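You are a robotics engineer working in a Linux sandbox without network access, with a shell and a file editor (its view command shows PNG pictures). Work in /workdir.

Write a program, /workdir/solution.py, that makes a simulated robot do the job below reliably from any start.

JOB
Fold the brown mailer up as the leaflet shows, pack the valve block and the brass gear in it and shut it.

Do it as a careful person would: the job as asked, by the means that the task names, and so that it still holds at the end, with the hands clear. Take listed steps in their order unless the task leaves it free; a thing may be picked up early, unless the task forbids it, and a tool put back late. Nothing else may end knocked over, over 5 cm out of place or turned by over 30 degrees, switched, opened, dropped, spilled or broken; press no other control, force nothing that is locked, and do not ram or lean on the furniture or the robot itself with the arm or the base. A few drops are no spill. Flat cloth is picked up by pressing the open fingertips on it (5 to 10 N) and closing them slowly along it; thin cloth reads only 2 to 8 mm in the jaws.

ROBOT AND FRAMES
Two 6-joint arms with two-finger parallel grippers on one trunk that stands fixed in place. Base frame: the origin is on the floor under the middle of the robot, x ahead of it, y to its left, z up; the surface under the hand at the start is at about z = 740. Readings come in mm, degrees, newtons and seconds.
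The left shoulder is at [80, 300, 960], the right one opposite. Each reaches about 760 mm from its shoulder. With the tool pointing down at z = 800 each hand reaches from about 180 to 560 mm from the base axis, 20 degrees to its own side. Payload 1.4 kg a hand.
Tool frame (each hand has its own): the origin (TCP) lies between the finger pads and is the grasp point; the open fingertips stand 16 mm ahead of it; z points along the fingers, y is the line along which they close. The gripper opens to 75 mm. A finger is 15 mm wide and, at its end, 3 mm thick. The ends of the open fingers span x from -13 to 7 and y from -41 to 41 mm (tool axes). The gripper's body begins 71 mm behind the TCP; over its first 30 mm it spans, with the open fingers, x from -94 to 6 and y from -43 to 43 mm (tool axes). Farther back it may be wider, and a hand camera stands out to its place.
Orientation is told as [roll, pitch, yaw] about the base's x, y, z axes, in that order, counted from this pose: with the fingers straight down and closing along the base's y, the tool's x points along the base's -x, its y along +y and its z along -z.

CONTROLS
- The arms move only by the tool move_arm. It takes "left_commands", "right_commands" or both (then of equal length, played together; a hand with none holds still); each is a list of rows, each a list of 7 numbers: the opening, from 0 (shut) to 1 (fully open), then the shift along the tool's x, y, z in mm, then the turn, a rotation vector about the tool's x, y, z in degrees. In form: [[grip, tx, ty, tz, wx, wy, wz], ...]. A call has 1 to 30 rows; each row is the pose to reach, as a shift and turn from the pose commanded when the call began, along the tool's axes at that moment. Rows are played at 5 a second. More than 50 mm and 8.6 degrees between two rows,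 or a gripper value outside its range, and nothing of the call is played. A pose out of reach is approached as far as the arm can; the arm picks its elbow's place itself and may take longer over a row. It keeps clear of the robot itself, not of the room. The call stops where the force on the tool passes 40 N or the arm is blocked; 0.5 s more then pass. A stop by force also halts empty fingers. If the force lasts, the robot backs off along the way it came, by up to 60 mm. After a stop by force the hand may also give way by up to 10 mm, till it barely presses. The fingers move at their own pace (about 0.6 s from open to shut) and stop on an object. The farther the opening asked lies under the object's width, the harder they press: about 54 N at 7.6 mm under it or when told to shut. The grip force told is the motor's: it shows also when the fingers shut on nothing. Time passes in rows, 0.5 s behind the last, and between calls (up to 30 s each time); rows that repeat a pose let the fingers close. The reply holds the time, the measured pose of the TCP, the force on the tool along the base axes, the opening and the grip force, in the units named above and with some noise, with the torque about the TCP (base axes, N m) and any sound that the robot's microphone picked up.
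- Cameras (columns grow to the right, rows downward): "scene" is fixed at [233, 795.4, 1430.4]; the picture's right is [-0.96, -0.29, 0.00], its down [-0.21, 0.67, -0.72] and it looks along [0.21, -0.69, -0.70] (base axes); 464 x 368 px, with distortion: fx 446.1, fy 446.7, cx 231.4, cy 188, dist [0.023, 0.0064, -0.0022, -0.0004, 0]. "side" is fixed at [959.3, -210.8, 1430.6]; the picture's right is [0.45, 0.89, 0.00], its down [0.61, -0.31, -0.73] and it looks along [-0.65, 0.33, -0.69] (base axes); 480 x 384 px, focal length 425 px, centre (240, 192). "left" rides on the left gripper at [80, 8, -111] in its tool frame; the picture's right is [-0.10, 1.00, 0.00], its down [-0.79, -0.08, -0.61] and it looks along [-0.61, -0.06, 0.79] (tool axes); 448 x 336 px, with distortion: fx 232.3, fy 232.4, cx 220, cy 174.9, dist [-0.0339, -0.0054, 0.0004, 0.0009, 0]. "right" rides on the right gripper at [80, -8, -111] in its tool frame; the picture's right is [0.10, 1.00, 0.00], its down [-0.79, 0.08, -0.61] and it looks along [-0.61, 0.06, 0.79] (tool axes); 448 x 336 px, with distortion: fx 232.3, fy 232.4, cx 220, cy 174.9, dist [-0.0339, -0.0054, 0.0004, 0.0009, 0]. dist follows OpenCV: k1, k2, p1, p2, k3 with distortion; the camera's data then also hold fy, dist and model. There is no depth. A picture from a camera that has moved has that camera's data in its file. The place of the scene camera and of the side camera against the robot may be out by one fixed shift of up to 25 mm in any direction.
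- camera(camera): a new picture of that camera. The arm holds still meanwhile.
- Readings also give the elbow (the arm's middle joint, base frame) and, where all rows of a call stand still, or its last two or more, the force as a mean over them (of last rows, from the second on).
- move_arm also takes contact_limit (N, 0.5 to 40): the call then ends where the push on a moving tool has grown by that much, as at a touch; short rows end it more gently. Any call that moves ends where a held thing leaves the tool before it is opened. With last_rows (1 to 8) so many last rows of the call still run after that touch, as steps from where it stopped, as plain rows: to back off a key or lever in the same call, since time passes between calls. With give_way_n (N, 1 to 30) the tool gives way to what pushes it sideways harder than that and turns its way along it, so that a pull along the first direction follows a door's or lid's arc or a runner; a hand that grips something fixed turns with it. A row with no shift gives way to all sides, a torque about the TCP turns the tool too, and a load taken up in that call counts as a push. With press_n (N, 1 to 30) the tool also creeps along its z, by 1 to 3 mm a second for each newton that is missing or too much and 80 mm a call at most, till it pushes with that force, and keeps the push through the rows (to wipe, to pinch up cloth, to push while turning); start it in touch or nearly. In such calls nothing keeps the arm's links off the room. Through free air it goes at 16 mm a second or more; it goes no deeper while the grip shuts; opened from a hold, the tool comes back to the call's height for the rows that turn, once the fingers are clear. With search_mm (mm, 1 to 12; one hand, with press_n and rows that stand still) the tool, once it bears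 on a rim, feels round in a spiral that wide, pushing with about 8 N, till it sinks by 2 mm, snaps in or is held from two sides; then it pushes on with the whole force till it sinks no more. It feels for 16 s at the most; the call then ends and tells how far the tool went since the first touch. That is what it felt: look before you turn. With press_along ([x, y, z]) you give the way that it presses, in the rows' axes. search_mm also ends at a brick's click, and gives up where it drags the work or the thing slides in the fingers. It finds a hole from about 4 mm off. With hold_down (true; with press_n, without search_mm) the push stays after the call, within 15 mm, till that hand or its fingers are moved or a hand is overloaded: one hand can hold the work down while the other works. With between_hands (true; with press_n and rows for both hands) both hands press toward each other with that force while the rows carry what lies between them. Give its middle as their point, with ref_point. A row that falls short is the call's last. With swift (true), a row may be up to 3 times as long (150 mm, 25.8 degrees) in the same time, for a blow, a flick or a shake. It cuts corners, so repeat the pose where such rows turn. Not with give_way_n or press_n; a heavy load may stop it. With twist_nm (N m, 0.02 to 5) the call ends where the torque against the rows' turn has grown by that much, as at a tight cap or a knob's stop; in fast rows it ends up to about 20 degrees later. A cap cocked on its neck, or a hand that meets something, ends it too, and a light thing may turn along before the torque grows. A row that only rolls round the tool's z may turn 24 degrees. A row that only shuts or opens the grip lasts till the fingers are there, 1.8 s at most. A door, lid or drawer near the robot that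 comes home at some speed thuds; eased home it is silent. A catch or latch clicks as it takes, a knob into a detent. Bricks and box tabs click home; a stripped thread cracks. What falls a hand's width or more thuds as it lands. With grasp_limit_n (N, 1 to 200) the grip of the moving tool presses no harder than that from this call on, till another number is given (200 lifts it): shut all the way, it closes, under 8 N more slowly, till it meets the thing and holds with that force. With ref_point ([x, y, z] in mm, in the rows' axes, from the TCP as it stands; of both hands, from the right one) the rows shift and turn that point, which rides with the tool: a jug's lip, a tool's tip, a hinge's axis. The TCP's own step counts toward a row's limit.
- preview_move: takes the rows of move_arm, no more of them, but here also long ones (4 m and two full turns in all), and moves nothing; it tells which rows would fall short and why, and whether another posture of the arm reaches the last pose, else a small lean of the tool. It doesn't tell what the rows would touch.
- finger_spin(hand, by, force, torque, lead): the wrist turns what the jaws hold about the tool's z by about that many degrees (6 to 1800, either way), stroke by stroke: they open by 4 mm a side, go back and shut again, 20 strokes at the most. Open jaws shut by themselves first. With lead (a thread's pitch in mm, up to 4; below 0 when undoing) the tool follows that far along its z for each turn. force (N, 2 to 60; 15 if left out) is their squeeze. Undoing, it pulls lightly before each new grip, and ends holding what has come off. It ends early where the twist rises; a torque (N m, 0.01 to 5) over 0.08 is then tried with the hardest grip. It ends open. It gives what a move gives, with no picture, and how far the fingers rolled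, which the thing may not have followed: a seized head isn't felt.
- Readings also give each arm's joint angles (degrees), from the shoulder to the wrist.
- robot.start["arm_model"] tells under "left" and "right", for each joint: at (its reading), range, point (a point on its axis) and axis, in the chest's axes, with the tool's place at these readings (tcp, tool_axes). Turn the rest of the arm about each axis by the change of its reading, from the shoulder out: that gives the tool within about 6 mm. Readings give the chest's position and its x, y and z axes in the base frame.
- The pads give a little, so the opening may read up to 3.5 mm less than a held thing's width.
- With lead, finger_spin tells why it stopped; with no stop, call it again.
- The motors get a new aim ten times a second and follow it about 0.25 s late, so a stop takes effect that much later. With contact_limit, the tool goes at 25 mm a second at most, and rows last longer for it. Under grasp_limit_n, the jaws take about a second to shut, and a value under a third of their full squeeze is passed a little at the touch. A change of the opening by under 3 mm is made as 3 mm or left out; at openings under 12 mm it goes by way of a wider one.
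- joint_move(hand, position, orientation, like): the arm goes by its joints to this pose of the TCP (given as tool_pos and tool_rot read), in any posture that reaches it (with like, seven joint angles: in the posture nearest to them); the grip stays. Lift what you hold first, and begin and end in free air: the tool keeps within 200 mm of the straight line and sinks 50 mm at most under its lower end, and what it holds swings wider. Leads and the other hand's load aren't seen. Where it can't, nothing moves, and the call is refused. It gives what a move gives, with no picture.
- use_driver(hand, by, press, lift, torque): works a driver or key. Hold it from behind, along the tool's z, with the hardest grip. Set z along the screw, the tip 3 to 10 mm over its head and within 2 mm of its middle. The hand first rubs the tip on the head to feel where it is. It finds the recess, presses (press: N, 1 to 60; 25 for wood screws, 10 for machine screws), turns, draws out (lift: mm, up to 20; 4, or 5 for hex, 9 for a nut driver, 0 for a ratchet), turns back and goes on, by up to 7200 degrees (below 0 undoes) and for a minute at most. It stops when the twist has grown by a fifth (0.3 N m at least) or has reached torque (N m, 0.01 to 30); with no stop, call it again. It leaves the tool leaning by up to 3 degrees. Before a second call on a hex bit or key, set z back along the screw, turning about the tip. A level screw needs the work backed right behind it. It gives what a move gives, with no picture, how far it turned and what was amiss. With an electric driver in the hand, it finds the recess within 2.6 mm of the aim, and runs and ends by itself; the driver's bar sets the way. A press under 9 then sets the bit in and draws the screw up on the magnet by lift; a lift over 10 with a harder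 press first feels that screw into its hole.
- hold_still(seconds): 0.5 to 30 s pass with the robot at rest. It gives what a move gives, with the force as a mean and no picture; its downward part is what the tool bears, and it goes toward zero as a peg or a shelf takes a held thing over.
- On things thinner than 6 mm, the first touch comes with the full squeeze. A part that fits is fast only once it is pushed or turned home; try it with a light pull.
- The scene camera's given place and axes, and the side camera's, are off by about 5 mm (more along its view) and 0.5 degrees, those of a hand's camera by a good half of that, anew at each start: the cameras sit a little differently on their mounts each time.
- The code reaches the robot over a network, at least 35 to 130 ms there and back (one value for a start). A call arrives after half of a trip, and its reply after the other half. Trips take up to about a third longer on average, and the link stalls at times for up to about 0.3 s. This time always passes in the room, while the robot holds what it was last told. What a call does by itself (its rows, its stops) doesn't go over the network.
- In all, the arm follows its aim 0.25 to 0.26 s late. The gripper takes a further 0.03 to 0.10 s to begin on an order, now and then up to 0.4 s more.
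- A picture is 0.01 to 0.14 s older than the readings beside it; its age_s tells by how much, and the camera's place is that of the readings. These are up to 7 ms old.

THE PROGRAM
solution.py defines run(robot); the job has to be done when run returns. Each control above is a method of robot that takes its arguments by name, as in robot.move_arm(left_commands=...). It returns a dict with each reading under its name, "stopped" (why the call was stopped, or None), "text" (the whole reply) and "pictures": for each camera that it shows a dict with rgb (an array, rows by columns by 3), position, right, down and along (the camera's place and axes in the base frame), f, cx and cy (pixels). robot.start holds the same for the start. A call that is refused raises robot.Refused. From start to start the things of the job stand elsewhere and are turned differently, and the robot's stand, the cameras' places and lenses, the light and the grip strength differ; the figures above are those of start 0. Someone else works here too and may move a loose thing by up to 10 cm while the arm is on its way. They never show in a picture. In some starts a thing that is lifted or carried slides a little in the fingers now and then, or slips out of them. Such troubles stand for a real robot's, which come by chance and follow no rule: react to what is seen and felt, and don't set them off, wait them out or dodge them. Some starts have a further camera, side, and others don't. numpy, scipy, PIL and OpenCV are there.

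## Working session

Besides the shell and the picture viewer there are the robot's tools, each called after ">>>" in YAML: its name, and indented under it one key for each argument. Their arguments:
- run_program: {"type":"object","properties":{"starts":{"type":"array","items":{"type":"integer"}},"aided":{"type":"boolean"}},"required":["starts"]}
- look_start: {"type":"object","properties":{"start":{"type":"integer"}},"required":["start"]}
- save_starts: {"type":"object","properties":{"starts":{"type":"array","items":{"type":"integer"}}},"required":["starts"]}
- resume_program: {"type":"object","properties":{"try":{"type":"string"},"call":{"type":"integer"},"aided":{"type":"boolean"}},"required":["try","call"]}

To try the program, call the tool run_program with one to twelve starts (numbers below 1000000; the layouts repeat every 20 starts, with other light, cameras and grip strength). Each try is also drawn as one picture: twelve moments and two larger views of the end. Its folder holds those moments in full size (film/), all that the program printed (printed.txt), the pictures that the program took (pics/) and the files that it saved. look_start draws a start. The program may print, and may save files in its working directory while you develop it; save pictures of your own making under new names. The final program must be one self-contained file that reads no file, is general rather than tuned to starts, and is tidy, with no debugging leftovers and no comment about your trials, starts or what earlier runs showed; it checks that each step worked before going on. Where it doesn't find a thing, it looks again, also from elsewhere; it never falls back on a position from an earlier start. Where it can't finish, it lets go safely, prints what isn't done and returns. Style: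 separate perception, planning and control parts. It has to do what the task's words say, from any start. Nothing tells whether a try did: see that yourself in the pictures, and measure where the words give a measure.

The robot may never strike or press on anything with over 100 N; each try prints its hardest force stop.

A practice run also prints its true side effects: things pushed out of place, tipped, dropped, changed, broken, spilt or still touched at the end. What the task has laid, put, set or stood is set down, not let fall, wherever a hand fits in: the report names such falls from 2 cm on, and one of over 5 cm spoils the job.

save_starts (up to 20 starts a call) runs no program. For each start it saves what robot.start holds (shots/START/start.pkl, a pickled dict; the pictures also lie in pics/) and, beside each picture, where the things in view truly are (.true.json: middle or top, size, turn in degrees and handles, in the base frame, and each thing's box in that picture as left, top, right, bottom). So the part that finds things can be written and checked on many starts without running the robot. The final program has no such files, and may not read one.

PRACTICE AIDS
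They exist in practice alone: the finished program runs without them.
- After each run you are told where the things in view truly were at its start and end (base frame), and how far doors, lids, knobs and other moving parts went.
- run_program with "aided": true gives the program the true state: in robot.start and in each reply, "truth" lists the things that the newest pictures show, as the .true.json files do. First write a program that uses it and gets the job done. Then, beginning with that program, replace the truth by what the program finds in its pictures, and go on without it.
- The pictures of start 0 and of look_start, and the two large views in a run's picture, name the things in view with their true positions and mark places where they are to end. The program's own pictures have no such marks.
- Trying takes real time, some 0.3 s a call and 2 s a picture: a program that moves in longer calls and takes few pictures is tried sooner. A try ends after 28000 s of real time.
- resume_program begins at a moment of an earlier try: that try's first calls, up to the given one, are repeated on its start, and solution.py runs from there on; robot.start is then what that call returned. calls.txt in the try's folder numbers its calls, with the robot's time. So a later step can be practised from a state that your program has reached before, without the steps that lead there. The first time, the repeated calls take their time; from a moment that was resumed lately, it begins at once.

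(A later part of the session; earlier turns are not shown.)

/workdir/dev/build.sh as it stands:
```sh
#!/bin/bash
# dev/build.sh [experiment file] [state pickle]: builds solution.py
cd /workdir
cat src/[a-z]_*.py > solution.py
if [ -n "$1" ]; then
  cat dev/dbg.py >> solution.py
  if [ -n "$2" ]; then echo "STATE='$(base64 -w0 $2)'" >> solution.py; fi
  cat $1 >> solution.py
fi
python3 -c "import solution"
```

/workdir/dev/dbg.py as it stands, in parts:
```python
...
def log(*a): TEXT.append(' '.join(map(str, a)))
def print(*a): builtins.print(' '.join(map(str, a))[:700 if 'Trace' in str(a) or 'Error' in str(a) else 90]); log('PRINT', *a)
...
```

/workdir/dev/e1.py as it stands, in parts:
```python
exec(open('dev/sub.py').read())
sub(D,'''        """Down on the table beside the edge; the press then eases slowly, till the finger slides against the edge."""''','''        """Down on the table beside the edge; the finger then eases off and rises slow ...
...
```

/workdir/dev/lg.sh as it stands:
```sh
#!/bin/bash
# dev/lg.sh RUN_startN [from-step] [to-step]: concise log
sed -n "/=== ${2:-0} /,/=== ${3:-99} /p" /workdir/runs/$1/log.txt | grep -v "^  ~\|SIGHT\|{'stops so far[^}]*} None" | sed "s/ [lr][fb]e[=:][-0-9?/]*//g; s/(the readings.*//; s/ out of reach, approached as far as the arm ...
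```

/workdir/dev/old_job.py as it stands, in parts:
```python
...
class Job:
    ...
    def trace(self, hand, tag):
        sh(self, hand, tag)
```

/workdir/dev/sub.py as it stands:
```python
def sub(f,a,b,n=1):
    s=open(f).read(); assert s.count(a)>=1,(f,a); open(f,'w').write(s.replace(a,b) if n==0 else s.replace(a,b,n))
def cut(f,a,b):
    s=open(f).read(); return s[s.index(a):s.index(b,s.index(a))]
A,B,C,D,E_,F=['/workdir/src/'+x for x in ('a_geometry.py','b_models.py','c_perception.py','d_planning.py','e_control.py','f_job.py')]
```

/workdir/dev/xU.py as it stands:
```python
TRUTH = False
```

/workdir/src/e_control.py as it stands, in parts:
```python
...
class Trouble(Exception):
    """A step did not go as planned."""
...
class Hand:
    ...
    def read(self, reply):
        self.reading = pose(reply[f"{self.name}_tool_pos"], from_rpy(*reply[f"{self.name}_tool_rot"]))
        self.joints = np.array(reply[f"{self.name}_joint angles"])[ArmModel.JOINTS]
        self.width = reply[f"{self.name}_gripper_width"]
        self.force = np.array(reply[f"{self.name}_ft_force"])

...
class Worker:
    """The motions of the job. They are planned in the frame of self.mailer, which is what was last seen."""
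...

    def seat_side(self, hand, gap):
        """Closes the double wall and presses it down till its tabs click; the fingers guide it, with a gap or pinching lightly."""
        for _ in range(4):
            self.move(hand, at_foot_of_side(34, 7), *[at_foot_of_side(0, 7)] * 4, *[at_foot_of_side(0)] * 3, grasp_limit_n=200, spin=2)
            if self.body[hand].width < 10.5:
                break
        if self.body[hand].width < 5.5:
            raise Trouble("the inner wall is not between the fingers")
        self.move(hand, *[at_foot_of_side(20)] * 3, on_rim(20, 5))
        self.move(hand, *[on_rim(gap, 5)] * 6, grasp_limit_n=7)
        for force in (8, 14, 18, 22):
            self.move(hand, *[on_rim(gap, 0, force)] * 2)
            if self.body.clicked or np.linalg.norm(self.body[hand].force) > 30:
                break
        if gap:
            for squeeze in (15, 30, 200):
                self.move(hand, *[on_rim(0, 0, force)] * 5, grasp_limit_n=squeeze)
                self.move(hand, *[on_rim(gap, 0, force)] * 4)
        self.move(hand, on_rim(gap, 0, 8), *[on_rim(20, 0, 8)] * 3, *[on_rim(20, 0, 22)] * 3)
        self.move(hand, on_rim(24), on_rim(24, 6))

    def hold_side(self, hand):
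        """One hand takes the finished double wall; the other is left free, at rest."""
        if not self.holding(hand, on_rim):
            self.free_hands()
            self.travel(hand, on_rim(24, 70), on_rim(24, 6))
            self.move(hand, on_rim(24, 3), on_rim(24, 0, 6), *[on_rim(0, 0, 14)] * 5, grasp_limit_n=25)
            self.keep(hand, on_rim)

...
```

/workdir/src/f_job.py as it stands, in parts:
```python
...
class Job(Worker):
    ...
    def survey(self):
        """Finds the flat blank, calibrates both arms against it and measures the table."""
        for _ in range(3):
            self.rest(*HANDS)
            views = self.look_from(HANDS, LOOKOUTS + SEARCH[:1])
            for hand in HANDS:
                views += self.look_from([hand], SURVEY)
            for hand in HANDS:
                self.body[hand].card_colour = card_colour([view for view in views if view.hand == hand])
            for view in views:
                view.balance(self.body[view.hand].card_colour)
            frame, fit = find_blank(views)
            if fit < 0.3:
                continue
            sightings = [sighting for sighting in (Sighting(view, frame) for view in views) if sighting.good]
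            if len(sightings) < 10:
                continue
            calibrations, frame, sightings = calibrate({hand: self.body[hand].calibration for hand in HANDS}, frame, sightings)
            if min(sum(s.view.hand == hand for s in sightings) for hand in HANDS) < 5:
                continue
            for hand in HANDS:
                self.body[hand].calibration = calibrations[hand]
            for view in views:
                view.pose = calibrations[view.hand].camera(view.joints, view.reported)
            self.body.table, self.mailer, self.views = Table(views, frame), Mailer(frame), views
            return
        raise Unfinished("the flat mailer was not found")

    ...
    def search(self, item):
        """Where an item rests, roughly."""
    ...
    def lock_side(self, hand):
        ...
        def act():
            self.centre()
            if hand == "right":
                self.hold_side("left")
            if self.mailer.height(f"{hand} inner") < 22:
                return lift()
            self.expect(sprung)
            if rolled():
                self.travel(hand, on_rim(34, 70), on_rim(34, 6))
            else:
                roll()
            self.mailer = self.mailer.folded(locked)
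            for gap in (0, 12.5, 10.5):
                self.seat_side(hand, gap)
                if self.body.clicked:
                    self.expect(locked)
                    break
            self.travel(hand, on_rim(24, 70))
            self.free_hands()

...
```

>>> resume_program:
  try: "120_start78"
  call: 336
  aided: true

```text
start 78: the program ran to its end; ended at 781 s after 56 calls; force stops 0; side effects: none; picture: runs/124_start78/film.png
truly, at the start (base frame, mm): brown mailer middle [430.0, 82.0, 741.0], turned -82.0 degrees; valve block middle [481.0, 479.0, 748.0], turned -95.0 degrees; brown mailer inside top [434.0, 83.0, 743.0], turned -82.0 degrees; brass gear middle [488.0, -265.0, 748.0], turned -96.0 degrees; brown mailer left front ear middle [328.0, 189.0, 741.0], turned to -0.0 degrees (shut 90.0, open 0.0); brown mailer front wall middle [343.0, 70.0, 741.0], turned to 0.0 degrees (shut 90.0, open 0.0); brown mailer left outer wall middle [413.0, 211.0, 741.0], turned to -0.0 degrees (shut 90.0, open 0.0); brown mailer left wall top middle [408.0, 246.0, 741.0], turned to 0.0 degrees (shut 90.0, open 0.0); brown mailer left inner wall middle [403.0, 280.0, 741.0], turned to 0.0 degrees (shut 90.0, open 0.0); brown mailer left back ear middle [500.0, 213.0, 741.0], turned to 0.0 degrees (shut 90.0, open 0.0); brown mailer right front ear middle [360.0, -48.0, 741.0], turned to -0.0 degrees (shut 90.0, open 0.0); brown mailer back wall middle [517.0, 94.0, 741.0], turned to -0.0 degrees (shut 90.0, open 0.0); brown mailer right outer wall middle [448.0, -47.0, 741.0], turned to -0.0 degrees (shut 90.0, open 0.0); brown mailer left lid wing middle [588.0, 215.0, 741.0], turned to 0.0 degrees (shut 90.0, open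 0.0); brown mailer right wall top middle [452.0, -81.0, 741.0], turned to 0.0 degrees (shut 90.0, open 0.0); brown mailer right inner wall middle [457.0, -115.0, 741.0], turned to 0.0 degrees (shut 90.0, open 0.0)
truly, at the end (base frame, mm): brown mailer middle [379.0, 5.0, 741.0], turned -92.0 degrees; valve block middle [481.0, 479.0, 748.0], turned -95.0 degrees; brown mailer inside top [383.0, 5.0, 743.0], turned -92.0 degrees; brass gear middle [430.0, -396.0, 748.0], turned -111.0 degrees; brown mailer left wall top middle [384.0, 143.0, 794.0], turned to 39.3 degrees (shut 90.0, open 0.0); brown mailer right inner wall middle [372.0, -194.0, 744.0], turned to 0.7 degrees (shut 90.0, open 0.0); brown mailer left inner wall middle [383.0, 113.0, 806.0], turned to 72.5 degrees (shut 90.0, open 0.0); brown mailer right wall top middle [373.0, -160.0, 742.0], turned to 1.1 degrees (shut 90.0, open 0.0); brown mailer left outer wall middle [384.0, 123.0, 766.0], turned to 50.8 degrees (shut 90.0, open 0.0); brown mailer left front ear middle [352.0, 101.0, 772.0], turned to 89.4 degrees (shut 90.0, open 0.0); brown mailer right front ear middle [345.0, -90.0, 772.0], turned to 87.6 degrees (shut 90.0, open 0.0); brown mailer right outer wall middle [375.0, -125.0, 742.0], turned to 0.6 degrees (shut 90.0, open 0.0); brown mailer right lid wing middle [494.0, -110.0, 842.0], turned to 0.0 degrees (shut 90.0, open 0.0); brown mailer left back ear middle [434.0, 100.0, 780.0], turned to 85.0 degrees (shut 90.0, open 0.0); brown mailer right back ear middle [427.0, -93.0, 780.0], turned to 87.8 degrees (shut 90.0, open 0.0); brown mailer left lid wing middle [503.0, 111.0, 842.0], turned to -1.4 degrees (shut 90.0, open 0.0)
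truly, parts that move: brown mailer left front ear turns from 90 (shut) to 0 (open) degrees: -0 at the start, -0 to 90.1 on the way, 89.4 at the end; brown mailer front wall turns from 90 (shut) to 0 (open) degrees: 0 at the start, 0 to 91.5 on the way, 90.2 at the end; brown mailer left outer wall turns from 90 (shut) to 0 (open) degrees: -0 at the start, -0 to 90.5 on the way, 50.8 at the end; brown mailer left wall top turns from 90 (shut) to 0 (open) degrees: 0 at the start, 0 to 74 on the way, 39.3 at the end; brown mailer left inner wall turns from 90 (shut) to 0 (open) degrees: 0 at the start, 0 to 133.7 on the way, 72.5 at the end; brown mailer left back ear turns from 90 (shut) to 0 (open) degrees: 0 at the start, 0 to 85 on the way, 85 at the end; brown mailer right front ear turns from 90 (shut) to 0 (open) degrees: -0 at the start, -0 to 90.4 on the way, 87.6 at the end; brown mailer back wall turns from 90 (shut) to 0 (open) degrees: -0 at the start, -0 to 91.5 on the way, 58.2 at the end
379.4 5.0 y-2.0 t0 F=90? B=58? lfe=89 lbe=85 lo=51 lr=39 li=72 rfe=88 rbe=88
```

```bash
cd /workdir; grep -v "^  ~" runs/124_start78/log.txt | cut -c1-170; grep "turn_back\|raise_side\|roll_side\|seat_side" runs/124_start78/trace.txt | sed 's/| r at[^>]*//; s/ at=[^ ]*//' | tail -n +12 | cut -c1-150 | head -16
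```

```text
#390 t=780 SEE0 379.4 5.0 y-2.0 t0 F=90? B=58? lfe=89 lbe=85 lo=51 lr=39 li=72 rfe=88 rbe=88 | err [ 0.3 -1.3 -0.1] lfe:94/89 lo:46/51 lr:24/39 li:92/72 a=0.62 20s 
=== 8 sprung 390
PRINT 379.4 5.0 y-2.0 t0 F=90? B=58? lfe=89 lbe=85 lo=51 lr=39 li=72 rfe=88 rbe=88
348 seat_side:1660 l err=-4.7,4.1,-2.4 ff=0,0,0 P=3,-1,3 F=3 w=13 >> y=7 li=117
349 seat_side:1662 l err=-6.3,5.6,-4.5 ff=0,0,-8 P=3,-0,-11 F=13 w=13 >> lr=63 li=114 rfe=86
350 seat_side:1662 l err=-6.3,6.4,-6.2 ff=0,0,-14 P=5,-3,-21 F=24 w=13 >> lr=70 li=107
351 seat_side:1662 l err=-8.0,6.8,-9.0 ff=0,0,-18 P=6,-1,-27 F=30 w=13 >> 
352 seat_side:1662 l err=-8.3,7.6,-10.4 ff=0,0,-22 P=5,-1,-29 F=31 w=13 >> 
353 seat_side:1667 l err=-8.9,8.3,-10.7 ff=0,0,-22 P=4,-0,-27 F=31 w=12 >> 
354 seat_side:1668 l err=-8.9,8.3,-10.7 ff=0,0,-22 P=4,-2,-28 F=33 w=12 >> 
355 seat_side:1667 l err=-8.5,8.0,-10.3 ff=0,0,-22 P=3,1,-25 F=33 w=9 >> li=110
356 seat_side:1668 l err=-8.6,7.8,-10.4 ff=0,0,-22 P=5,0,-25 F=30 w=13 >> li=107
357 seat_side:1667 l err=-8.6,7.4,-10.0 ff=0,0,-22 P=2,0,-25 F=33 w=9 >> li=111
358 seat_side:1668 l err=-8.0,6.2,-10.4 ff=0,0,-22 P=3,-0,-24 F=29 w=15 >> li=104
359 seat_side:1669 l err=-8.4,5.8,-10.9 ff=0,0,-22 P=6,2,-27 F=29 w=20 >> 
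360 seat_side:1670 l err=-2.3,0.9,-1.5 ff=0,0,0 P=-0,0,6 F=4 w=23 >> lr=62
361 seat_side:1654 l err=2.4,5.5,1.1 ff=0,0,0 P=0,-4,-0 F=8 w=8 >> x=377 L=-5 li=117 rfe=89
362 seat_side:1659 l err=-6.4,2.8,-3.1 ff=0,0,0 P=-1,1,-0 F=2 w=20 >> x=380 L=-2 lr=57 li=112
363 seat_side:1660 l err=-1.3,3.1,-0.7 ff=0,0,0 P=-1,1,-0 F=1 w=13 >> li=118
```

```bash
cd /workdir && python3 - <<'E'
exec(open('dev/sub.py').read())
old=cut(E_,'    def seat_side(self','    def hold_side(self')
sub(E_,old,cut('/workdir/dev/src_113/e_control.py','    def seat_side(self','    def hold_side(self'))
sub(F,'''            for gap in (0, 12.5, 10.5):
                self.seat_side(hand, gap)''','''            for _ in range(3):
                self.seat_side(hand)''')
E
for d in runs/100_* runs/101_* runs/105_* ; do [ -f $d/trace.txt ] && python3 - $d <<'E'
import sys,re
L=open(sys.argv[1]+'/trace.txt').read().split('\n')
B=re.findall(r'SEE\S+ .*?F=(\d+)\?? B=(\d+)',open(sys.argv[1]+'/log.txt').read().split('=== 9')[1])[0]
for i,l in enumerate(L):
    if re.search(r'roll_side\S+ r',l) and 'raise_side' in L[i-1]:
        print(sys.argv[1][5:], B, L[i-1].split('>>')[-1], '|', l.split('>>')[-1], re.search(r'err=\S+',l)[0], [re.search(r'F=(\d+)',L[i+k])[1] for k in (1,2,3)]); break
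E
done | sed "s/'//g"
```

```text
100_start0 (90, 90)  ro=90 rr=13 ri=11 |  ro=86 rr=76 err=-6.3,-0.9,-6.3 [6, 6, 3]
100_start12 (90, 91)  ro=90 rr=13 ri=9 |  rr=74 ri=12 err=-7.3,-0.7,-8.0 [3, 4, 8]
100_start18 (90, 91)  ro=90 rr=12 ri=10 |  rr=74 err=-7.5,-0.5,-7.5 [4, 5, 8]
100_start19 (89, 91)  rfe=90 ro=90 rr=12 ri=10 |  rr=73 err=-7.3,-0.9,-7.0 [5, 4, 6]
100_start2 (90, 91)  ro=90 rr=18 ri=8 |  rr=69 ri=13 err=-6.5,0.4,-5.3 [4, 5, 7]
100_start3 (90, 91)  ro=90 rr=12 ri=10 |  ro=86 rr=77 err=-7.9,-2.4,-7.9 [4, 4, 6]
100_start4 (90, 90)  ro=90 rr=18 ri=6 |  rr=73 ri=12 err=-7.9,-0.1,-7.4 [4, 5, 6]
100_start9 (90, 90)  ro=90 rr=11 ri=9 |  ro=87 rr=73 ri=12 err=-6.9,-1.6,-6.4 [7, 5, 7]
101_start21 (90, 90)  ro=90 rr=19 ri=6 |  ro=87 rr=78 ri=12 err=-8.2,-2.2,-8.8 [5, 5, 9]
101_start25 (90, 91)  ro=90 rr=13 ri=11 |  rr=73 err=-7.4,0.3,-6.2 [4, 5, 5]
101_start26 (89, 91)  ro=90 rr=13 ri=10 |  rr=74 ri=12 err=-7.4,-1.9,-7.5 [3, 5, 5]
101_start27 (91, 90)  ro=90 rr=21 ri=6 |  rr=76 ri=12 err=-9.1,0.2,-8.5 [5, 4, 7]
101_start28 (89, 91)  ro=90 rr=12 ri=10 |  rr=72 err=-7.7,-1.2,-6.1 [6, 5, 7]
101_start31 (90, 91)  ro=90 rr=12 ri=10 |  ro=87 rr=74 ri=12 err=-7.5,-1.7,-6.5 [4, 4, 8]
101_start33 (89, 91)  ro=90 rr=17 ri=7 |  ro=87 rr=76 ri=12 err=-8.2,-1.1,-8.0 [5, 5, 6]
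101_start34 (90, 91)  ro=90 rr=11 ri=10 |  rr=74 ri=12 err=-7.4,-1.0,-7.1 [4, 4, 6]
101_start36 (89, 91)  x=381 ro=90 rr=12 ri=10 |  rr=70 err=-8.3,-0.5,-6.2 [4, 5, 6]
101_start39 (89, 91)  ro=90 rr=11 ri=10 |  ro=87 rr=72 ri=12 err=-6.9,-1.7,-5.9 [4, 4, 7]
105_start42 (91, 89)  ro=90 rr=15 ri=8 |  ro=86 rr=76 ri=12 err=-7.4,-0.7,-8.2 [4, 5, 9]
105_start49 (90, 91)  ro=90 rr=17 ri=6 |  ro=86 rr=74 ri=12 err=-6.9,-0.8,-6.4 [5, 6, 8]
105_start52 (89, 91)  ro=90 rr=12 ri=10 |  rr=74 err=-7.2,-0.6,-6.9 [5, 4, 5]
```

```bash
cd /workdir && cat > dev/x58.py <<'E'
FIRST, LAST = 8, 9
_sweep, _seat, COUNT = sweep, Worker.seat_side, {}
def sweep(way_at, start, end, step=8):
    if way_at is at_side and start == 180: raise Trouble('injected at 180')
    return _sweep(way_at, start, end, step)
def seat_side(self, hand):
    COUNT[hand] = COUNT.get(hand, 0) + 1
    if COUNT[hand] == 1: raise Trouble('injected before seat')
    _seat(self, hand)
Worker.seat_side = seat_side
E
dev/build.sh dev/x58.py runs/114_start78/s8.pkl
```

```text
(no output)
```

>>> resume_program:
  try: "114_start78"
  call: 306
  aided: true

```text
start 78: the program ran to its end; ended at 1073 s after 212 calls; force stops 0; side effects: none; picture: runs/125_start78/film.png
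truly, at the start (base frame, mm): brown mailer middle [430.0, 82.0, 741.0], turned -82.0 degrees; valve block middle [481.0, 479.0, 748.0], turned -95.0 degrees; brown mailer inside top [434.0, 83.0, 743.0], turned -82.0 degrees; brass gear middle [488.0, -265.0, 748.0], turned -96.0 degrees; brown mailer left front ear middle [328.0, 189.0, 741.0], turned to -0.0 degrees (shut 90.0, open 0.0); brown mailer front wall middle [343.0, 70.0, 741.0], turned to 0.0 degrees (shut 90.0, open 0.0); brown mailer left outer wall middle [413.0, 211.0, 741.0], turned to -0.0 degrees (shut 90.0, open 0.0); brown mailer left wall top middle [408.0, 246.0, 741.0], turned to 0.0 degrees (shut 90.0, open 0.0); brown mailer left inner wall middle [403.0, 280.0, 741.0], turned to 0.0 degrees (shut 90.0, open 0.0); brown mailer left back ear middle [500.0, 213.0, 741.0], turned to 0.0 degrees (shut 90.0, open 0.0); brown mailer right front ear middle [360.0, -48.0, 741.0], turned to -0.0 degrees (shut 90.0, open 0.0); brown mailer back wall middle [517.0, 94.0, 741.0], turned to -0.0 degrees (shut 90.0, open 0.0); brown mailer right outer wall middle [448.0, -47.0, 741.0], turned to -0.0 degrees (shut 90.0, open 0.0); brown mailer left lid wing middle [588.0, 215.0, 741.0], turned to 0.0 degrees (shut 90.0, open 0.0); brown mailer right wall top middle [452.0, -81.0, 741.0], turned to 0.0 degrees (shut 90.0, open 0.0); brown mailer right inner wall middle [457.0, -115.0, 741.0], turned to 0.0 degrees (shut 90.0, open 0.0)
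truly, at the end (base frame, mm): brown mailer middle [391.0, 7.0, 741.0], turned -90.0 degrees; valve block middle [481.0, 479.0, 748.0], turned -95.0 degrees; brown mailer inside top [395.0, 7.0, 743.0], turned -90.0 degrees; brass gear middle [430.0, -396.0, 748.0], turned -111.0 degrees; brown mailer left lid wing middle [447.0, 117.0, 860.0], turned to 0.0 degrees (shut 90.0, open 0.0); brown mailer left wall top middle [390.0, 102.0, 805.0], turned to 89.4 degrees (shut 90.0, open 0.0); brown mailer right lid wing middle [448.0, -103.0, 860.0], turned to 0.0 degrees (shut 90.0, open 0.0); brown mailer left front ear middle [359.0, 102.0, 771.0], turned to 89.5 degrees (shut 90.0, open 0.0); brown mailer right wall top middle [392.0, -88.0, 804.0], turned to 90.9 degrees (shut 90.0, open 0.0); brown mailer left outer wall middle [390.0, 105.0, 773.0], turned to 89.6 degrees (shut 90.0, open 0.0); brown mailer left inner wall middle [391.0, 98.0, 774.0], turned to 89.9 degrees (shut 90.0, open 0.0); brown mailer right front ear middle [361.0, -89.0, 771.0], turned to 89.5 degrees (shut 90.0, open 0.0); brown mailer right outer wall middle [392.0, -92.0, 773.0], turned to 89.6 degrees (shut 90.0, open 0.0); brown mailer left back ear middle [422.0, 102.0, 772.0], turned to 89.5 degrees (shut 90.0, open 0.0); brown mailer right inner wall middle [392.0, -85.0, 773.0], turned to 88.5 degrees (shut 90.0, open 0.0); brown mailer right back ear middle [423.0, -88.0, 772.0], turned to 89.5 degrees (shut 90.0, open 0.0)
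truly, parts that move: brown mailer left front ear turns from 90 (shut) to 0 (open) degrees: -0 at the start, -0 to 91.2 on the way, 89.5 at the end; brown mailer front wall turns from 90 (shut) to 0 (open) degrees: 0 at the start, 0 to 91.2 on the way, 91.1 at the end; brown mailer left outer wall turns from 90 (shut) to 0 (open) degrees: -0 at the start, -0 to 90.4 on the way, 89.6 at the end; brown mailer left wall top turns from 90 (shut) to 0 (open) degrees: 0 at the start, 0 to 95.5 on the way, 89.4 at the end; brown mailer left inner wall turns from 90 (shut) to 0 (open) degrees: 0 at the start, 0 to 106.8 on the way, 89.9 at the end; brown mailer left back ear turns from 90 (shut) to 0 (open) degrees: 0 at the start, 0 to 92.7 on the way, 89.5 at the end; brown mailer right front ear turns from 90 (shut) to 0 (open) degrees: -0 at the start, -0 to 90.5 on the way, 89.5 at the end; brown mailer back wall turns from 90 (shut) to 0 (open) degrees: -0 at the start, -0 to 90.8 on the way, 90 at the end
locking the left side: injected at 180
locking the left side: injected before seat
locking the right side: injected at 180
locking the right side: injected before seat
391.0 6.8 y0.4 t0
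```

```bash
cd /workdir; dev/lg.sh 125_start78 8; grep "turn_back\|raise_side\|roll_side" runs/125_start78/trace.txt | sed 's/| [rl] at[^>]*//; s/ at=[^ ]*//; s/ ff=[^ ]*//' | cut -c1-130 | head -42
```

```text
=== 8 left side call 306 t=594
#321 t=630 SEE0 379.6 -4.6 y-0.3 t0 F=91 B=43 lo=15 lr=8? | err [0.1 3.6 0.1] 0.64 2s 
PRINT locking the left side: injected at 180
#351 t=699 SEE1 380.8 -1.6 y-0.1 t0 F=90? B=57? lo=49 lr=45 li=8 | err [ 0.  -0.9 -0.1] lr:5/45 li:54/8 0.60 14s 
  #361 EXTRA roll:2129>roll_side:1648 {} stopped in row 8 (left hand): the held thing left the tool; the commanded pose is now the measured one
PRINT locking the left side: injected before seat
#383 t=770 SEE2 377.8 -6.0 y4.1 t0 F=90? B=56? lo=52 lr=53 li=44 | err [-0.6 -0.7 -0.1] lo:47/52 lr:14/53 li:88/44 0.60 15s 
#398 t=795 SEE3 376.4 0.6 y-0.3 t0 F=90? B=55? lo=51 lr=53 li=44 | err [-0.3 -0.9 -0.1] lr:11/53 li:91/44 0.57 1s 
  #413 EXTRA seat_side:2390>seat_side:1662 {'heard': 'click, click'} None
#428 t=865 SEE4 381.2 0.0 y-1.1 t0 F=91? B=90? lo=90 lr=92 li=88 | err [-0.3  0.1 -0.2] lr:78/92 li:113/88 0.56 11s 
=== 9 right side call 428 t=865
#443 t=902 SEE5 382.4 2.0 y-0.9 t0 F=91 B=90 lo=90 lr=92 li=89 ro=16? | err [ 0.1 -0.6 -0. ] rr:-3/1 0.55 3s 
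PRINT locking the right side: injected at 180
#465 t=950 SEE6 385.2 1.0 y-1.1 t0 F=91? B=90? lo=90 lr=90 li=89 ro=48 rr=49 ri=4 | err [-0.2  2.2  0.2] rr:6/49 ri:55/4 0.58 10s 
PRINT locking the right side: injected before seat
#490 t=1008 SEE7 385.4 2.8 y-1.5 t0 F=91? B=90? lo=90 lr=89 li=90 ro=51 rr=55 ri=34 | err [0.5 3.3 0.1] ro:46/51 rr:92/55 ri:-2/34 0.56 11s 
  #500 EXTRA seat_side:2390>seat_side:1660 {'heard': 'click, click'} None
#516 t=1072 SEE8 391.0 6.8 y0.4 t0  | err [-0.4  2.9 -0.3] rr:109/91 ri:84/88 0.56 11s 
=== 10 END call 516 t=1072
PRINT 391.0 6.8 y0.4 t0 
328 turn_back_wall:1626 r err=-2.6,0.3,-2.6 P=3,-0,-23 F=22 w=2 >> B=76
329 raise_side:1635 l err=-4.9,-1.1,-0.2 P=-0,-0,-1 F=2 w=0 >> x=381
330 raise_side:1636 l err=-1.2,-11.3,4.2 P=-1,-1,-1 F=2 w=22 >> lbe=91 lo=90 lr=18 li=9
331 turn_back_wall:1626 r err=-3.1,-0.1,-3.6 P=5,-1,-20 F=19 w=2 >> B=87
332 roll_side:1648 l err=-6.9,0.6,-7.1 P=-0,-1,-4 F=4 w=60 >> x=379 lr=74 li=13
333 roll_side:1648 l err=-5.1,6.5,-7.9 P=3,-3,-6 F=7 w=47 >> lo=81 lr=86 li=24
355 turn_back_wall:1626 r err=-5.2,-0.4,-3.2 P=2,-1,-17 F=17 w=2 >> B=78
356 raise_side:1635 l err=-6.2,-2.4,0.4 P=0,-1,-1 F=2 w=70 >> 
357 raise_side:1636 l err=0.1,-1.3,1.0 P=-1,-2,3 F=3 w=70 >> lbe=92 lo=90 lr=53
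358 turn_back_wall:1626 r err=-4.9,-1.4,-4.6 P=5,-1,-18 F=17 w=2 >> B=89 lbe=90
359 roll_side:1648 l err=-0.7,-3.1,-0.2 P=-1,0,2 F=2 w=54 >> y=-4 yaw=2 lr=80 li=14 rbe=92
360 roll_side:1648 l err=-2.6,-3.5,-2.4 P=1,0,-2 F=3 w=49 >> lr=96
361 roll_side:1648 l err=-0.1,-5.5,0.9 P=-0,1,0 F=6 w=18 >> lr=87 li=76
362 roll_side:1648 l err=-0.4,-5.4,0.6 P=-2,2,-1 F=8 w=18 >> 
363 turn_back_wall:1626 r err=-2.5,-2.1,-4.1 P=2,1,-15 F=20 w=2 >> li=80
402 turn_back_wall:1626 r err=-4.5,-1.2,-3.8 P=2,-1,-20 F=20 w=2 >> B=78
403 raise_side:1635 l err=-4.8,1.1,2.8 P=0,-1,-1 F=1 w=70 >> 
404 raise_side:1636 l err=-0.2,-1.0,1.8 P=-1,-1,2 F=3 w=70 >> x=379 lbe=93 lo=90
405 turn_back_wall:1626 r err=-4.4,-2.0,-4.9 P=0,-1,-12 F=10 w=2 >> B=89 lbe=89
406 roll_side:1648 l err=-3.1,1.1,-1.3 P=-1,-0,2 F=2 w=54 >> y=-2 lo=85 lr=59
407 roll_side:1648 l err=-4.8,0.8,-4.2 P=0,-1,-1 F=3 w=46 >> lr=70 li=54
408 roll_side:1648 l err=-2.5,-3.5,-0.7 P=4,-3,-6 F=9 w=20 >> lo=90 lr=89 li=74
409 turn_back_wall:1626 r err=-2.9,-1.8,-4.3 P=4,0,-17 F=18 w=2 >> 
444 raise_side:1635 r err=-5.9,2.4,1.9 P=1,0,-2 F=2 w=0 
445 raise_side:1636 r err=-0.7,10.7,4.9 P=0,2,-2 F=3 w=23 >> ro=90 rr=12 ri=10
446 roll_side:1648 r err=-6.6,-1.1,-5.8 P=0,0,-4 F=3 w=60 >> rr=71
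447 roll_side:1648 r err=-7.0,-5.7,-9.9 P=3,3,-5 F=7 w=46 >> ro=85 rr=92 ri=16
468 raise_side:1635 r err=-6.8,0.5,1.4 P=1,0,-2 F=2 w=70 
469 raise_side:1636 r err=-0.1,3.2,2.7 P=0,1,3 F=3 w=70 >> ro=90 rr=54
470 roll_side:1648 r err=0.6,3.5,1.6 P=0,1,1 F=2 w=56 >> rr=81 ri=8
471 roll_side:1648 r err=-2.5,4.2,-2.6 P=1,0,-1 F=3 w=48 >> rr=98 ri=11
472 roll_side:1648 r err=-0.3,4.9,0.9 P=1,0,-2 F=4 w=21 >> ri=61
493 raise_side:1635 r err=-4.6,-0.7,-2.4 P=-0,1,-2 F=3 w=70 >> 
494 raise_side:1636 r err=-0.6,1.9,3.3 P=-0,0,4 F=3 w=70 >> ro=89
495 roll_side:1648 r err=-0.8,0.2,0.6 P=-1,0,1 F=1 w=55 >> rr=63
496 roll_side:1648 r err=-4.2,-0.9,-4.7 P=1,1,-0 F=2 w=47 >> ro=84 rr=78 ri=44
497 roll_side:1648 r err=-4.0,3.7,0.2 P=4,3,-4 F=8 w=21 >> ro=90 rr=98 ri=62
```

```bash
cd /workdir
cp -r src dev/src_126; dev/build.sh dev/xU.py; cat dev/se.sh; cat dev/t6.py
```

```text
#!/bin/bash
# dev/se.sh RUN from to: true states at each look
for d in /workdir/runs/$1_start*; do echo -n "${d##*start}: "; sed -n "/=== $2 /,/=== $3 /p" $d/log.txt | grep SEE | sed 's/|.*//; s/.* t[0-9]* / /; s/ [lr]fe=[-0-9?]*//g; s/?//g' | tr '\n' ';'; echo; done
import glob,re,sys
for f in sorted(sum((glob.glob(f'runs/{r}_*/trace.txt') for r in sys.argv[1:]),[])):
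    L=open(f).read().split('\n')
    for i,l in enumerate(L):
        m=re.search(r'lift_edge:\d+ ([lr]) at=(-?\d+),(-?\d+),([2-7]) err=(\S+) ff=\S+ P=(\S+)',l)
        if m and i+2<len(L):
            kind='F' if int(m[2])<-100 else 'E' if int(m[2])>50 else 'S'+m[1]
            n=re.search(r'err=(\S+)',L[i+1])[1]
            res=' '.join(re.findall(r'(?:F|lbe|lo|ro)=\d+',' '.join(x.split('>>')[-1] for x in L[i+1:i+3] if '>>' in x)))
            if kind=='F' or not res: print(f.split('/')[1][:3],f.split('/')[1][9:],kind,m[5],'P',m[6],'->',n,res)
```

>>> run_program:
  starts: [80,82,83,84,85,88,89,90,92,95,97,98]
  aided: true

```text
start 80: the program ran to its end; ended at 1131 s after 564 calls; force stops 0; side effects: none; picture: runs/126_start80/film.png
truly, at the start (base frame, mm): brown mailer middle [344.0, 93.0, 741.0], turned -69.0 degrees; valve block middle [412.0, 461.0, 748.0], turned -143.0 degrees; brown mailer inside top [348.0, 95.0, 743.0], turned -69.0 degrees; brass gear middle [374.0, -187.0, 748.0], turned -106.0 degrees; brown mailer left wall top middle [285.0, 247.0, 741.0], turned to 0.0 degrees (shut 90.0, open 0.0); brown mailer left inner wall middle [273.0, 279.0, 741.0], turned to 0.0 degrees (shut 90.0, open 0.0); brown mailer left outer wall middle [297.0, 215.0, 741.0], turned to -0.0 degrees (shut 90.0, open 0.0); brown mailer left back ear middle [382.0, 236.0, 741.0], turned to 0.0 degrees (shut 90.0, open 0.0); brown mailer right front ear middle [306.0, -50.0, 741.0], turned to -0.0 degrees (shut 90.0, open 0.0); brown mailer left front ear middle [220.0, 174.0, 741.0], turned to -0.0 degrees (shut 90.0, open 0.0); brown mailer front wall middle [262.0, 62.0, 741.0], turned to 0.0 degrees (shut 90.0, open 0.0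); brown mailer right outer wall middle [391.0, -28.0, 741.0], turned to -0.0 degrees (shut 90.0, open 0.0); brown mailer right wall top middle [403.0, -61.0, 741.0], turned to 0.0 degrees (shut 90.0, open 0.0); brown mailer left lid wing middle [468.0, 259.0, 741.0], turned to 0.0 degrees (shut 90.0, open 0.0); brown mailer right inner wall middle [416.0, -93.0, 741.0], turned to 0.0 degrees (shut 90.0, open 0.0); brown mailer back wall middle [426.0, 125.0, 741.0], turned to -0.0 degrees (shut 90.0, open 0.0)
truly, at the end (base frame, mm): brown mailer middle [369.0, -1.0, 741.0], turned -86.0 degrees; valve block middle [368.0, 34.0, 751.0], turned -177.0 degrees; brown mailer inside top [373.0, -1.0, 743.0], turned -86.0 degrees; brass gear middle [372.0, -32.0, 751.0], turned -146.0 degrees; brown mailer left wall top middle [363.0, 94.0, 805.0], turned to 89.9 degrees (shut 90.0, open 0.0); brown mailer right wall top middle [375.0, -96.0, 804.0], turned to 91.0 degrees (shut 90.0, open 0.0); brown mailer right front ear middle [343.0, -98.0, 772.0], turned to 89.5 degrees (shut 90.0, open 0.0); brown mailer left outer wall middle [363.0, 97.0, 773.0], turned to 89.6 degrees (shut 90.0, open 0.0); brown mailer left front ear middle [331.0, 92.0, 772.0], turned to 89.5 degrees (shut 90.0, open 0.0); brown mailer right outer wall middle [375.0, -99.0, 773.0], turned to 89.6 degrees (shut 90.0, open 0.0); brown mailer left inner wall middle [363.0, 90.0, 774.0], turned to 89.5 degrees (shut 90.0, open 0.0); brown mailer left lid wing middle [364.0, 86.0, 779.0], turned to 89.8 degrees (shut 90.0, open 0.0); brown mailer right inner wall middle [375.0, -92.0, 773.0], turned to 88.4 degrees (shut 90.0, open 0.0); brown mailer right lid wing middle [375.0, -87.0, 779.0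], turned to 91.7 degrees (shut 90.0, open 0.0); brown mailer left back ear middle [394.0, 96.0, 771.0], turned to 89.5 degrees (shut 90.0, open 0.0); brown mailer right back ear middle [406.0, -94.0, 771.0], turned to 89.5 degrees (shut 90.0, open 0.0)
truly, parts that move: brown mailer left wall top turns from 90 (shut) to 0 (open) degrees: 0 at the start, 0 to 98.3 on the way, 89.9 at the end; brown mailer left inner wall turns from 90 (shut) to 0 (open) degrees: 0 at the start, 0 to 107.9 on the way, 89.5 at the end; brown mailer left outer wall turns from 90 (shut) to 0 (open) degrees: -0 at the start, -5.3 to 90.4 on the way, 89.6 at the end; brown mailer left back ear turns from 90 (shut) to 0 (open) degrees: 0 at the start, 0 to 158.8 on the way, 89.5 at the end; brown mailer right front ear turns from 90 (shut) to 0 (open) degrees: -0 at the start, -69.1 to 172 on the way, 89.5 at the end; brown mailer left front ear turns from 90 (shut) to 0 (open) degrees: -0 at the start, -69.1 to 172 on the way, 89.5 at the end; brown mailer front wall turns from 90 (shut) to 0 (open) degrees: 0 at the start, 0 to 158.6 on the way, 89.2 at the end; brown mailer right outer wall turns from 90 (shut) to 0 (open) degrees: -0 at the start, -0.1 to 90.4 on the way, 89.6 at the end
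raising the front wall: left hand out of reach, approached as far as the arm can: row 9 (r
raising the front wall: left hand out of reach, approached as far as the arm can: row 9 (r
369.0 -0.8 y3.5 t0 L=91? T=88?

start 82: the program ran to its end; ended at 1074 s after 537 calls; force stops 0; side effects: none; picture: runs/126_start82/film.png
truly, at the start (base frame, mm): brown mailer middle [318.0, -28.0, 741.0], turned -102.0 degrees; valve block middle [434.0, 268.0, 748.0], turned 17.0 degrees; brown mailer inside top [322.0, -29.0, 743.0], turned -102.0 degrees; brass gear middle [431.0, -402.0, 748.0], turned 163.0 degrees; brown mailer right back ear middle [379.0, -163.0, 741.0], turned to 0.0 degrees (shut 90.0, open 0.0); brown mailer left front ear middle [257.0, 107.0, 741.0], turned to -0.0 degrees (shut 90.0, open 0.0); brown mailer right outer wall middle [292.0, -155.0, 741.0], turned to -0.0 degrees (shut 90.0, open 0.0); brown mailer front wall middle [232.0, -10.0, 741.0], turned to 0.0 degrees (shut 90.0, open 0.0); brown mailer right wall top middle [285.0, -189.0, 741.0], turned to 0.0 degrees (shut 90.0, open 0.0); brown mailer left outer wall middle [344.0, 100.0, 741.0], turned to -0.0 degrees (shut 90.0, open 0.0); brown mailer right inner wall middle [278.0, -223.0, 741.0], turned to 0.0 degrees (shut 90.0, open 0.0); brown mailer left wall top middle [351.0, 134.0, 741.0], turned to 0.0 degrees (shut 90.0, open 0.0); brown mailer right lid wing middle [467.0, -171.0, 741.0], turned to 0.0 degrees (shut 90.0, open 0.0); brown mailer back wall middle [404.0, -46.0, 741.0], turned to -0.0 degrees (shut 90.0, open 0.0); brown mailer left inner wall middle [358.0, 167.0, 741.0], turned to 0.0 degrees (shut 90.0, open 0.0); brown mailer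 right front ear middle [209.0, -128.0, 741.0], turned to -0.0 degrees (shut 90.0, open 0.0)
truly, at the end (base frame, mm): brown mailer middle [368.0, -4.0, 741.0], turned -89.0 degrees; valve block middle [368.0, 29.0, 751.0], turned 1.0 degrees; brown mailer inside top [372.0, -4.0, 743.0], turned -89.0 degrees; brass gear middle [369.0, -36.0, 751.0], turned 149.0 degrees; brown mailer right wall top middle [370.0, -99.0, 804.0], turned to 91.2 degrees (shut 90.0, open 0.0); brown mailer left wall top middle [366.0, 91.0, 805.0], turned to 89.7 degrees (shut 90.0, open 0.0); brown mailer right front ear middle [338.0, -100.0, 772.0], turned to 89.5 degrees (shut 90.0, open 0.0); brown mailer right outer wall middle [370.0, -103.0, 773.0], turned to 89.6 degrees (shut 90.0, open 0.0); brown mailer left front ear middle [335.0, 90.0, 772.0], turned to 89.5 degrees (shut 90.0, open 0.0); brown mailer right inner wall middle [370.0, -95.0, 773.0], turned to 88.2 degrees (shut 90.0, open 0.0); brown mailer right lid wing middle [371.0, -90.0, 779.0], turned to 92.0 degrees (shut 90.0, open 0.0); brown mailer left outer wall middle [366.0, 94.0, 773.0], turned to 89.6 degrees (shut 90.0, open 0.0); brown mailer left inner wall middle [366.0, 87.0, 774.0], turned to 89.7 degrees (shut 90.0, open 0.0); brown mailer left lid wing middle [367.0, 82.0, 779.0], turned to 91.6 degrees (shut 90.0, open 0.0); brown mailer left back ear middle [397.0, 92.0, 771.0], turned to 89.5 degrees (shut 90.0, open 0.0); brown mailer lid middle [368.0, -4.0, 802.0], turned to 91.2 degrees (shut 90.0, open 0.0)
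truly, parts that move: brown mailer right back ear turns from 90 (shut) to 0 (open) degrees: 0 at the start, -1 to 166.8 on the way, 89.5 at the end; brown mailer left front ear turns from 90 (shut) to 0 (open) degrees: -0 at the start, -69.3 to 172 on the way, 89.5 at the end; brown mailer right outer wall turns from 90 (shut) to 0 (open) degrees: -0 at the start, -0 to 90.4 on the way, 89.6 at the end; brown mailer front wall turns from 90 (shut) to 0 (open) degrees: 0 at the start, 0 to 158.6 on the way, 89.2 at the end; brown mailer right wall top turns from 90 (shut) to 0 (open) degrees: 0 at the start, 0 to 96 on the way, 91.2 at the end; brown mailer left outer wall turns from 90 (shut) to 0 (open) degrees: -0 at the start, -5.4 to 90.4 on the way, 89.6 at the end; brown mailer right inner wall turns from 90 (shut) to 0 (open) degrees: 0 at the start, 0 to 106.9 on the way, 88.2 at the end; brown mailer left wall top turns from 90 (shut) to 0 (open) degrees: 0 at the start, 0 to 98.4 on the way, 89.7 at the end
368.2 -4.0 y1.1 t0 L=91 T=88?

start 83: the program ran to its end; ended at 1189 s after 587 calls; force stops 0; side effects: none; picture: runs/126_start83/film.png
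truly, at the start (base frame, mm): brown mailer middle [256.0, 134.0, 741.0], turned -90.0 degrees; valve block middle [368.0, 377.0, 748.0], turned -47.0 degrees; brown mailer inside top [260.0, 134.0, 743.0], turned -90.0 degrees; brass gear middle [369.0, -213.0, 748.0], turned -121.0 degrees; brown mailer right outer wall middle [257.0, 4.0, 741.0], turned to -0.0 degrees (shut 90.0, open 0.0); brown mailer right wall top middle [257.0, -30.0, 741.0], turned to 0.0 degrees (shut 90.0, open 0.0); brown mailer right back ear middle [344.0, 15.0, 741.0], turned to 0.0 degrees (shut 90.0, open 0.0); brown mailer right inner wall middle [257.0, -65.0, 741.0], turned to 0.0 degrees (shut 90.0, open 0.0); brown mailer right front ear middle [170.0, 14.0, 741.0], turned to -0.0 degrees (shut 90.0, open 0.0); brown mailer back wall middle [345.0, 135.0, 741.0], turned to -0.0 degrees (shut 90.0, open 0.0); brown mailer front wall middle [169.0, 134.0, 741.0], turned to 0.0 degrees (shut 90.0, open 0.0); brown mailer right lid wing middle [432.0, 25.0, 741.0], turned to 0.0 degrees (shut 90.0, open 0.0); brown mailer left outer wall middle [256.0, 264.0, 741.0], turned to -0.0 degrees (shut 90.0, open 0.0); brown mailer left wall top middle [256.0, 299.0, 741.0], turned to 0.0 degrees (shut 90.0, open 0.0); brown mailer left back ear middle [343.0, 255.0, 741.0], turned to 0.0 degrees (shut 90.0, open 0.0); brown mailer lid middle [431.0, 135.0, 741.0], turned to -0.0 degrees (shut 90.0, open 0.0)
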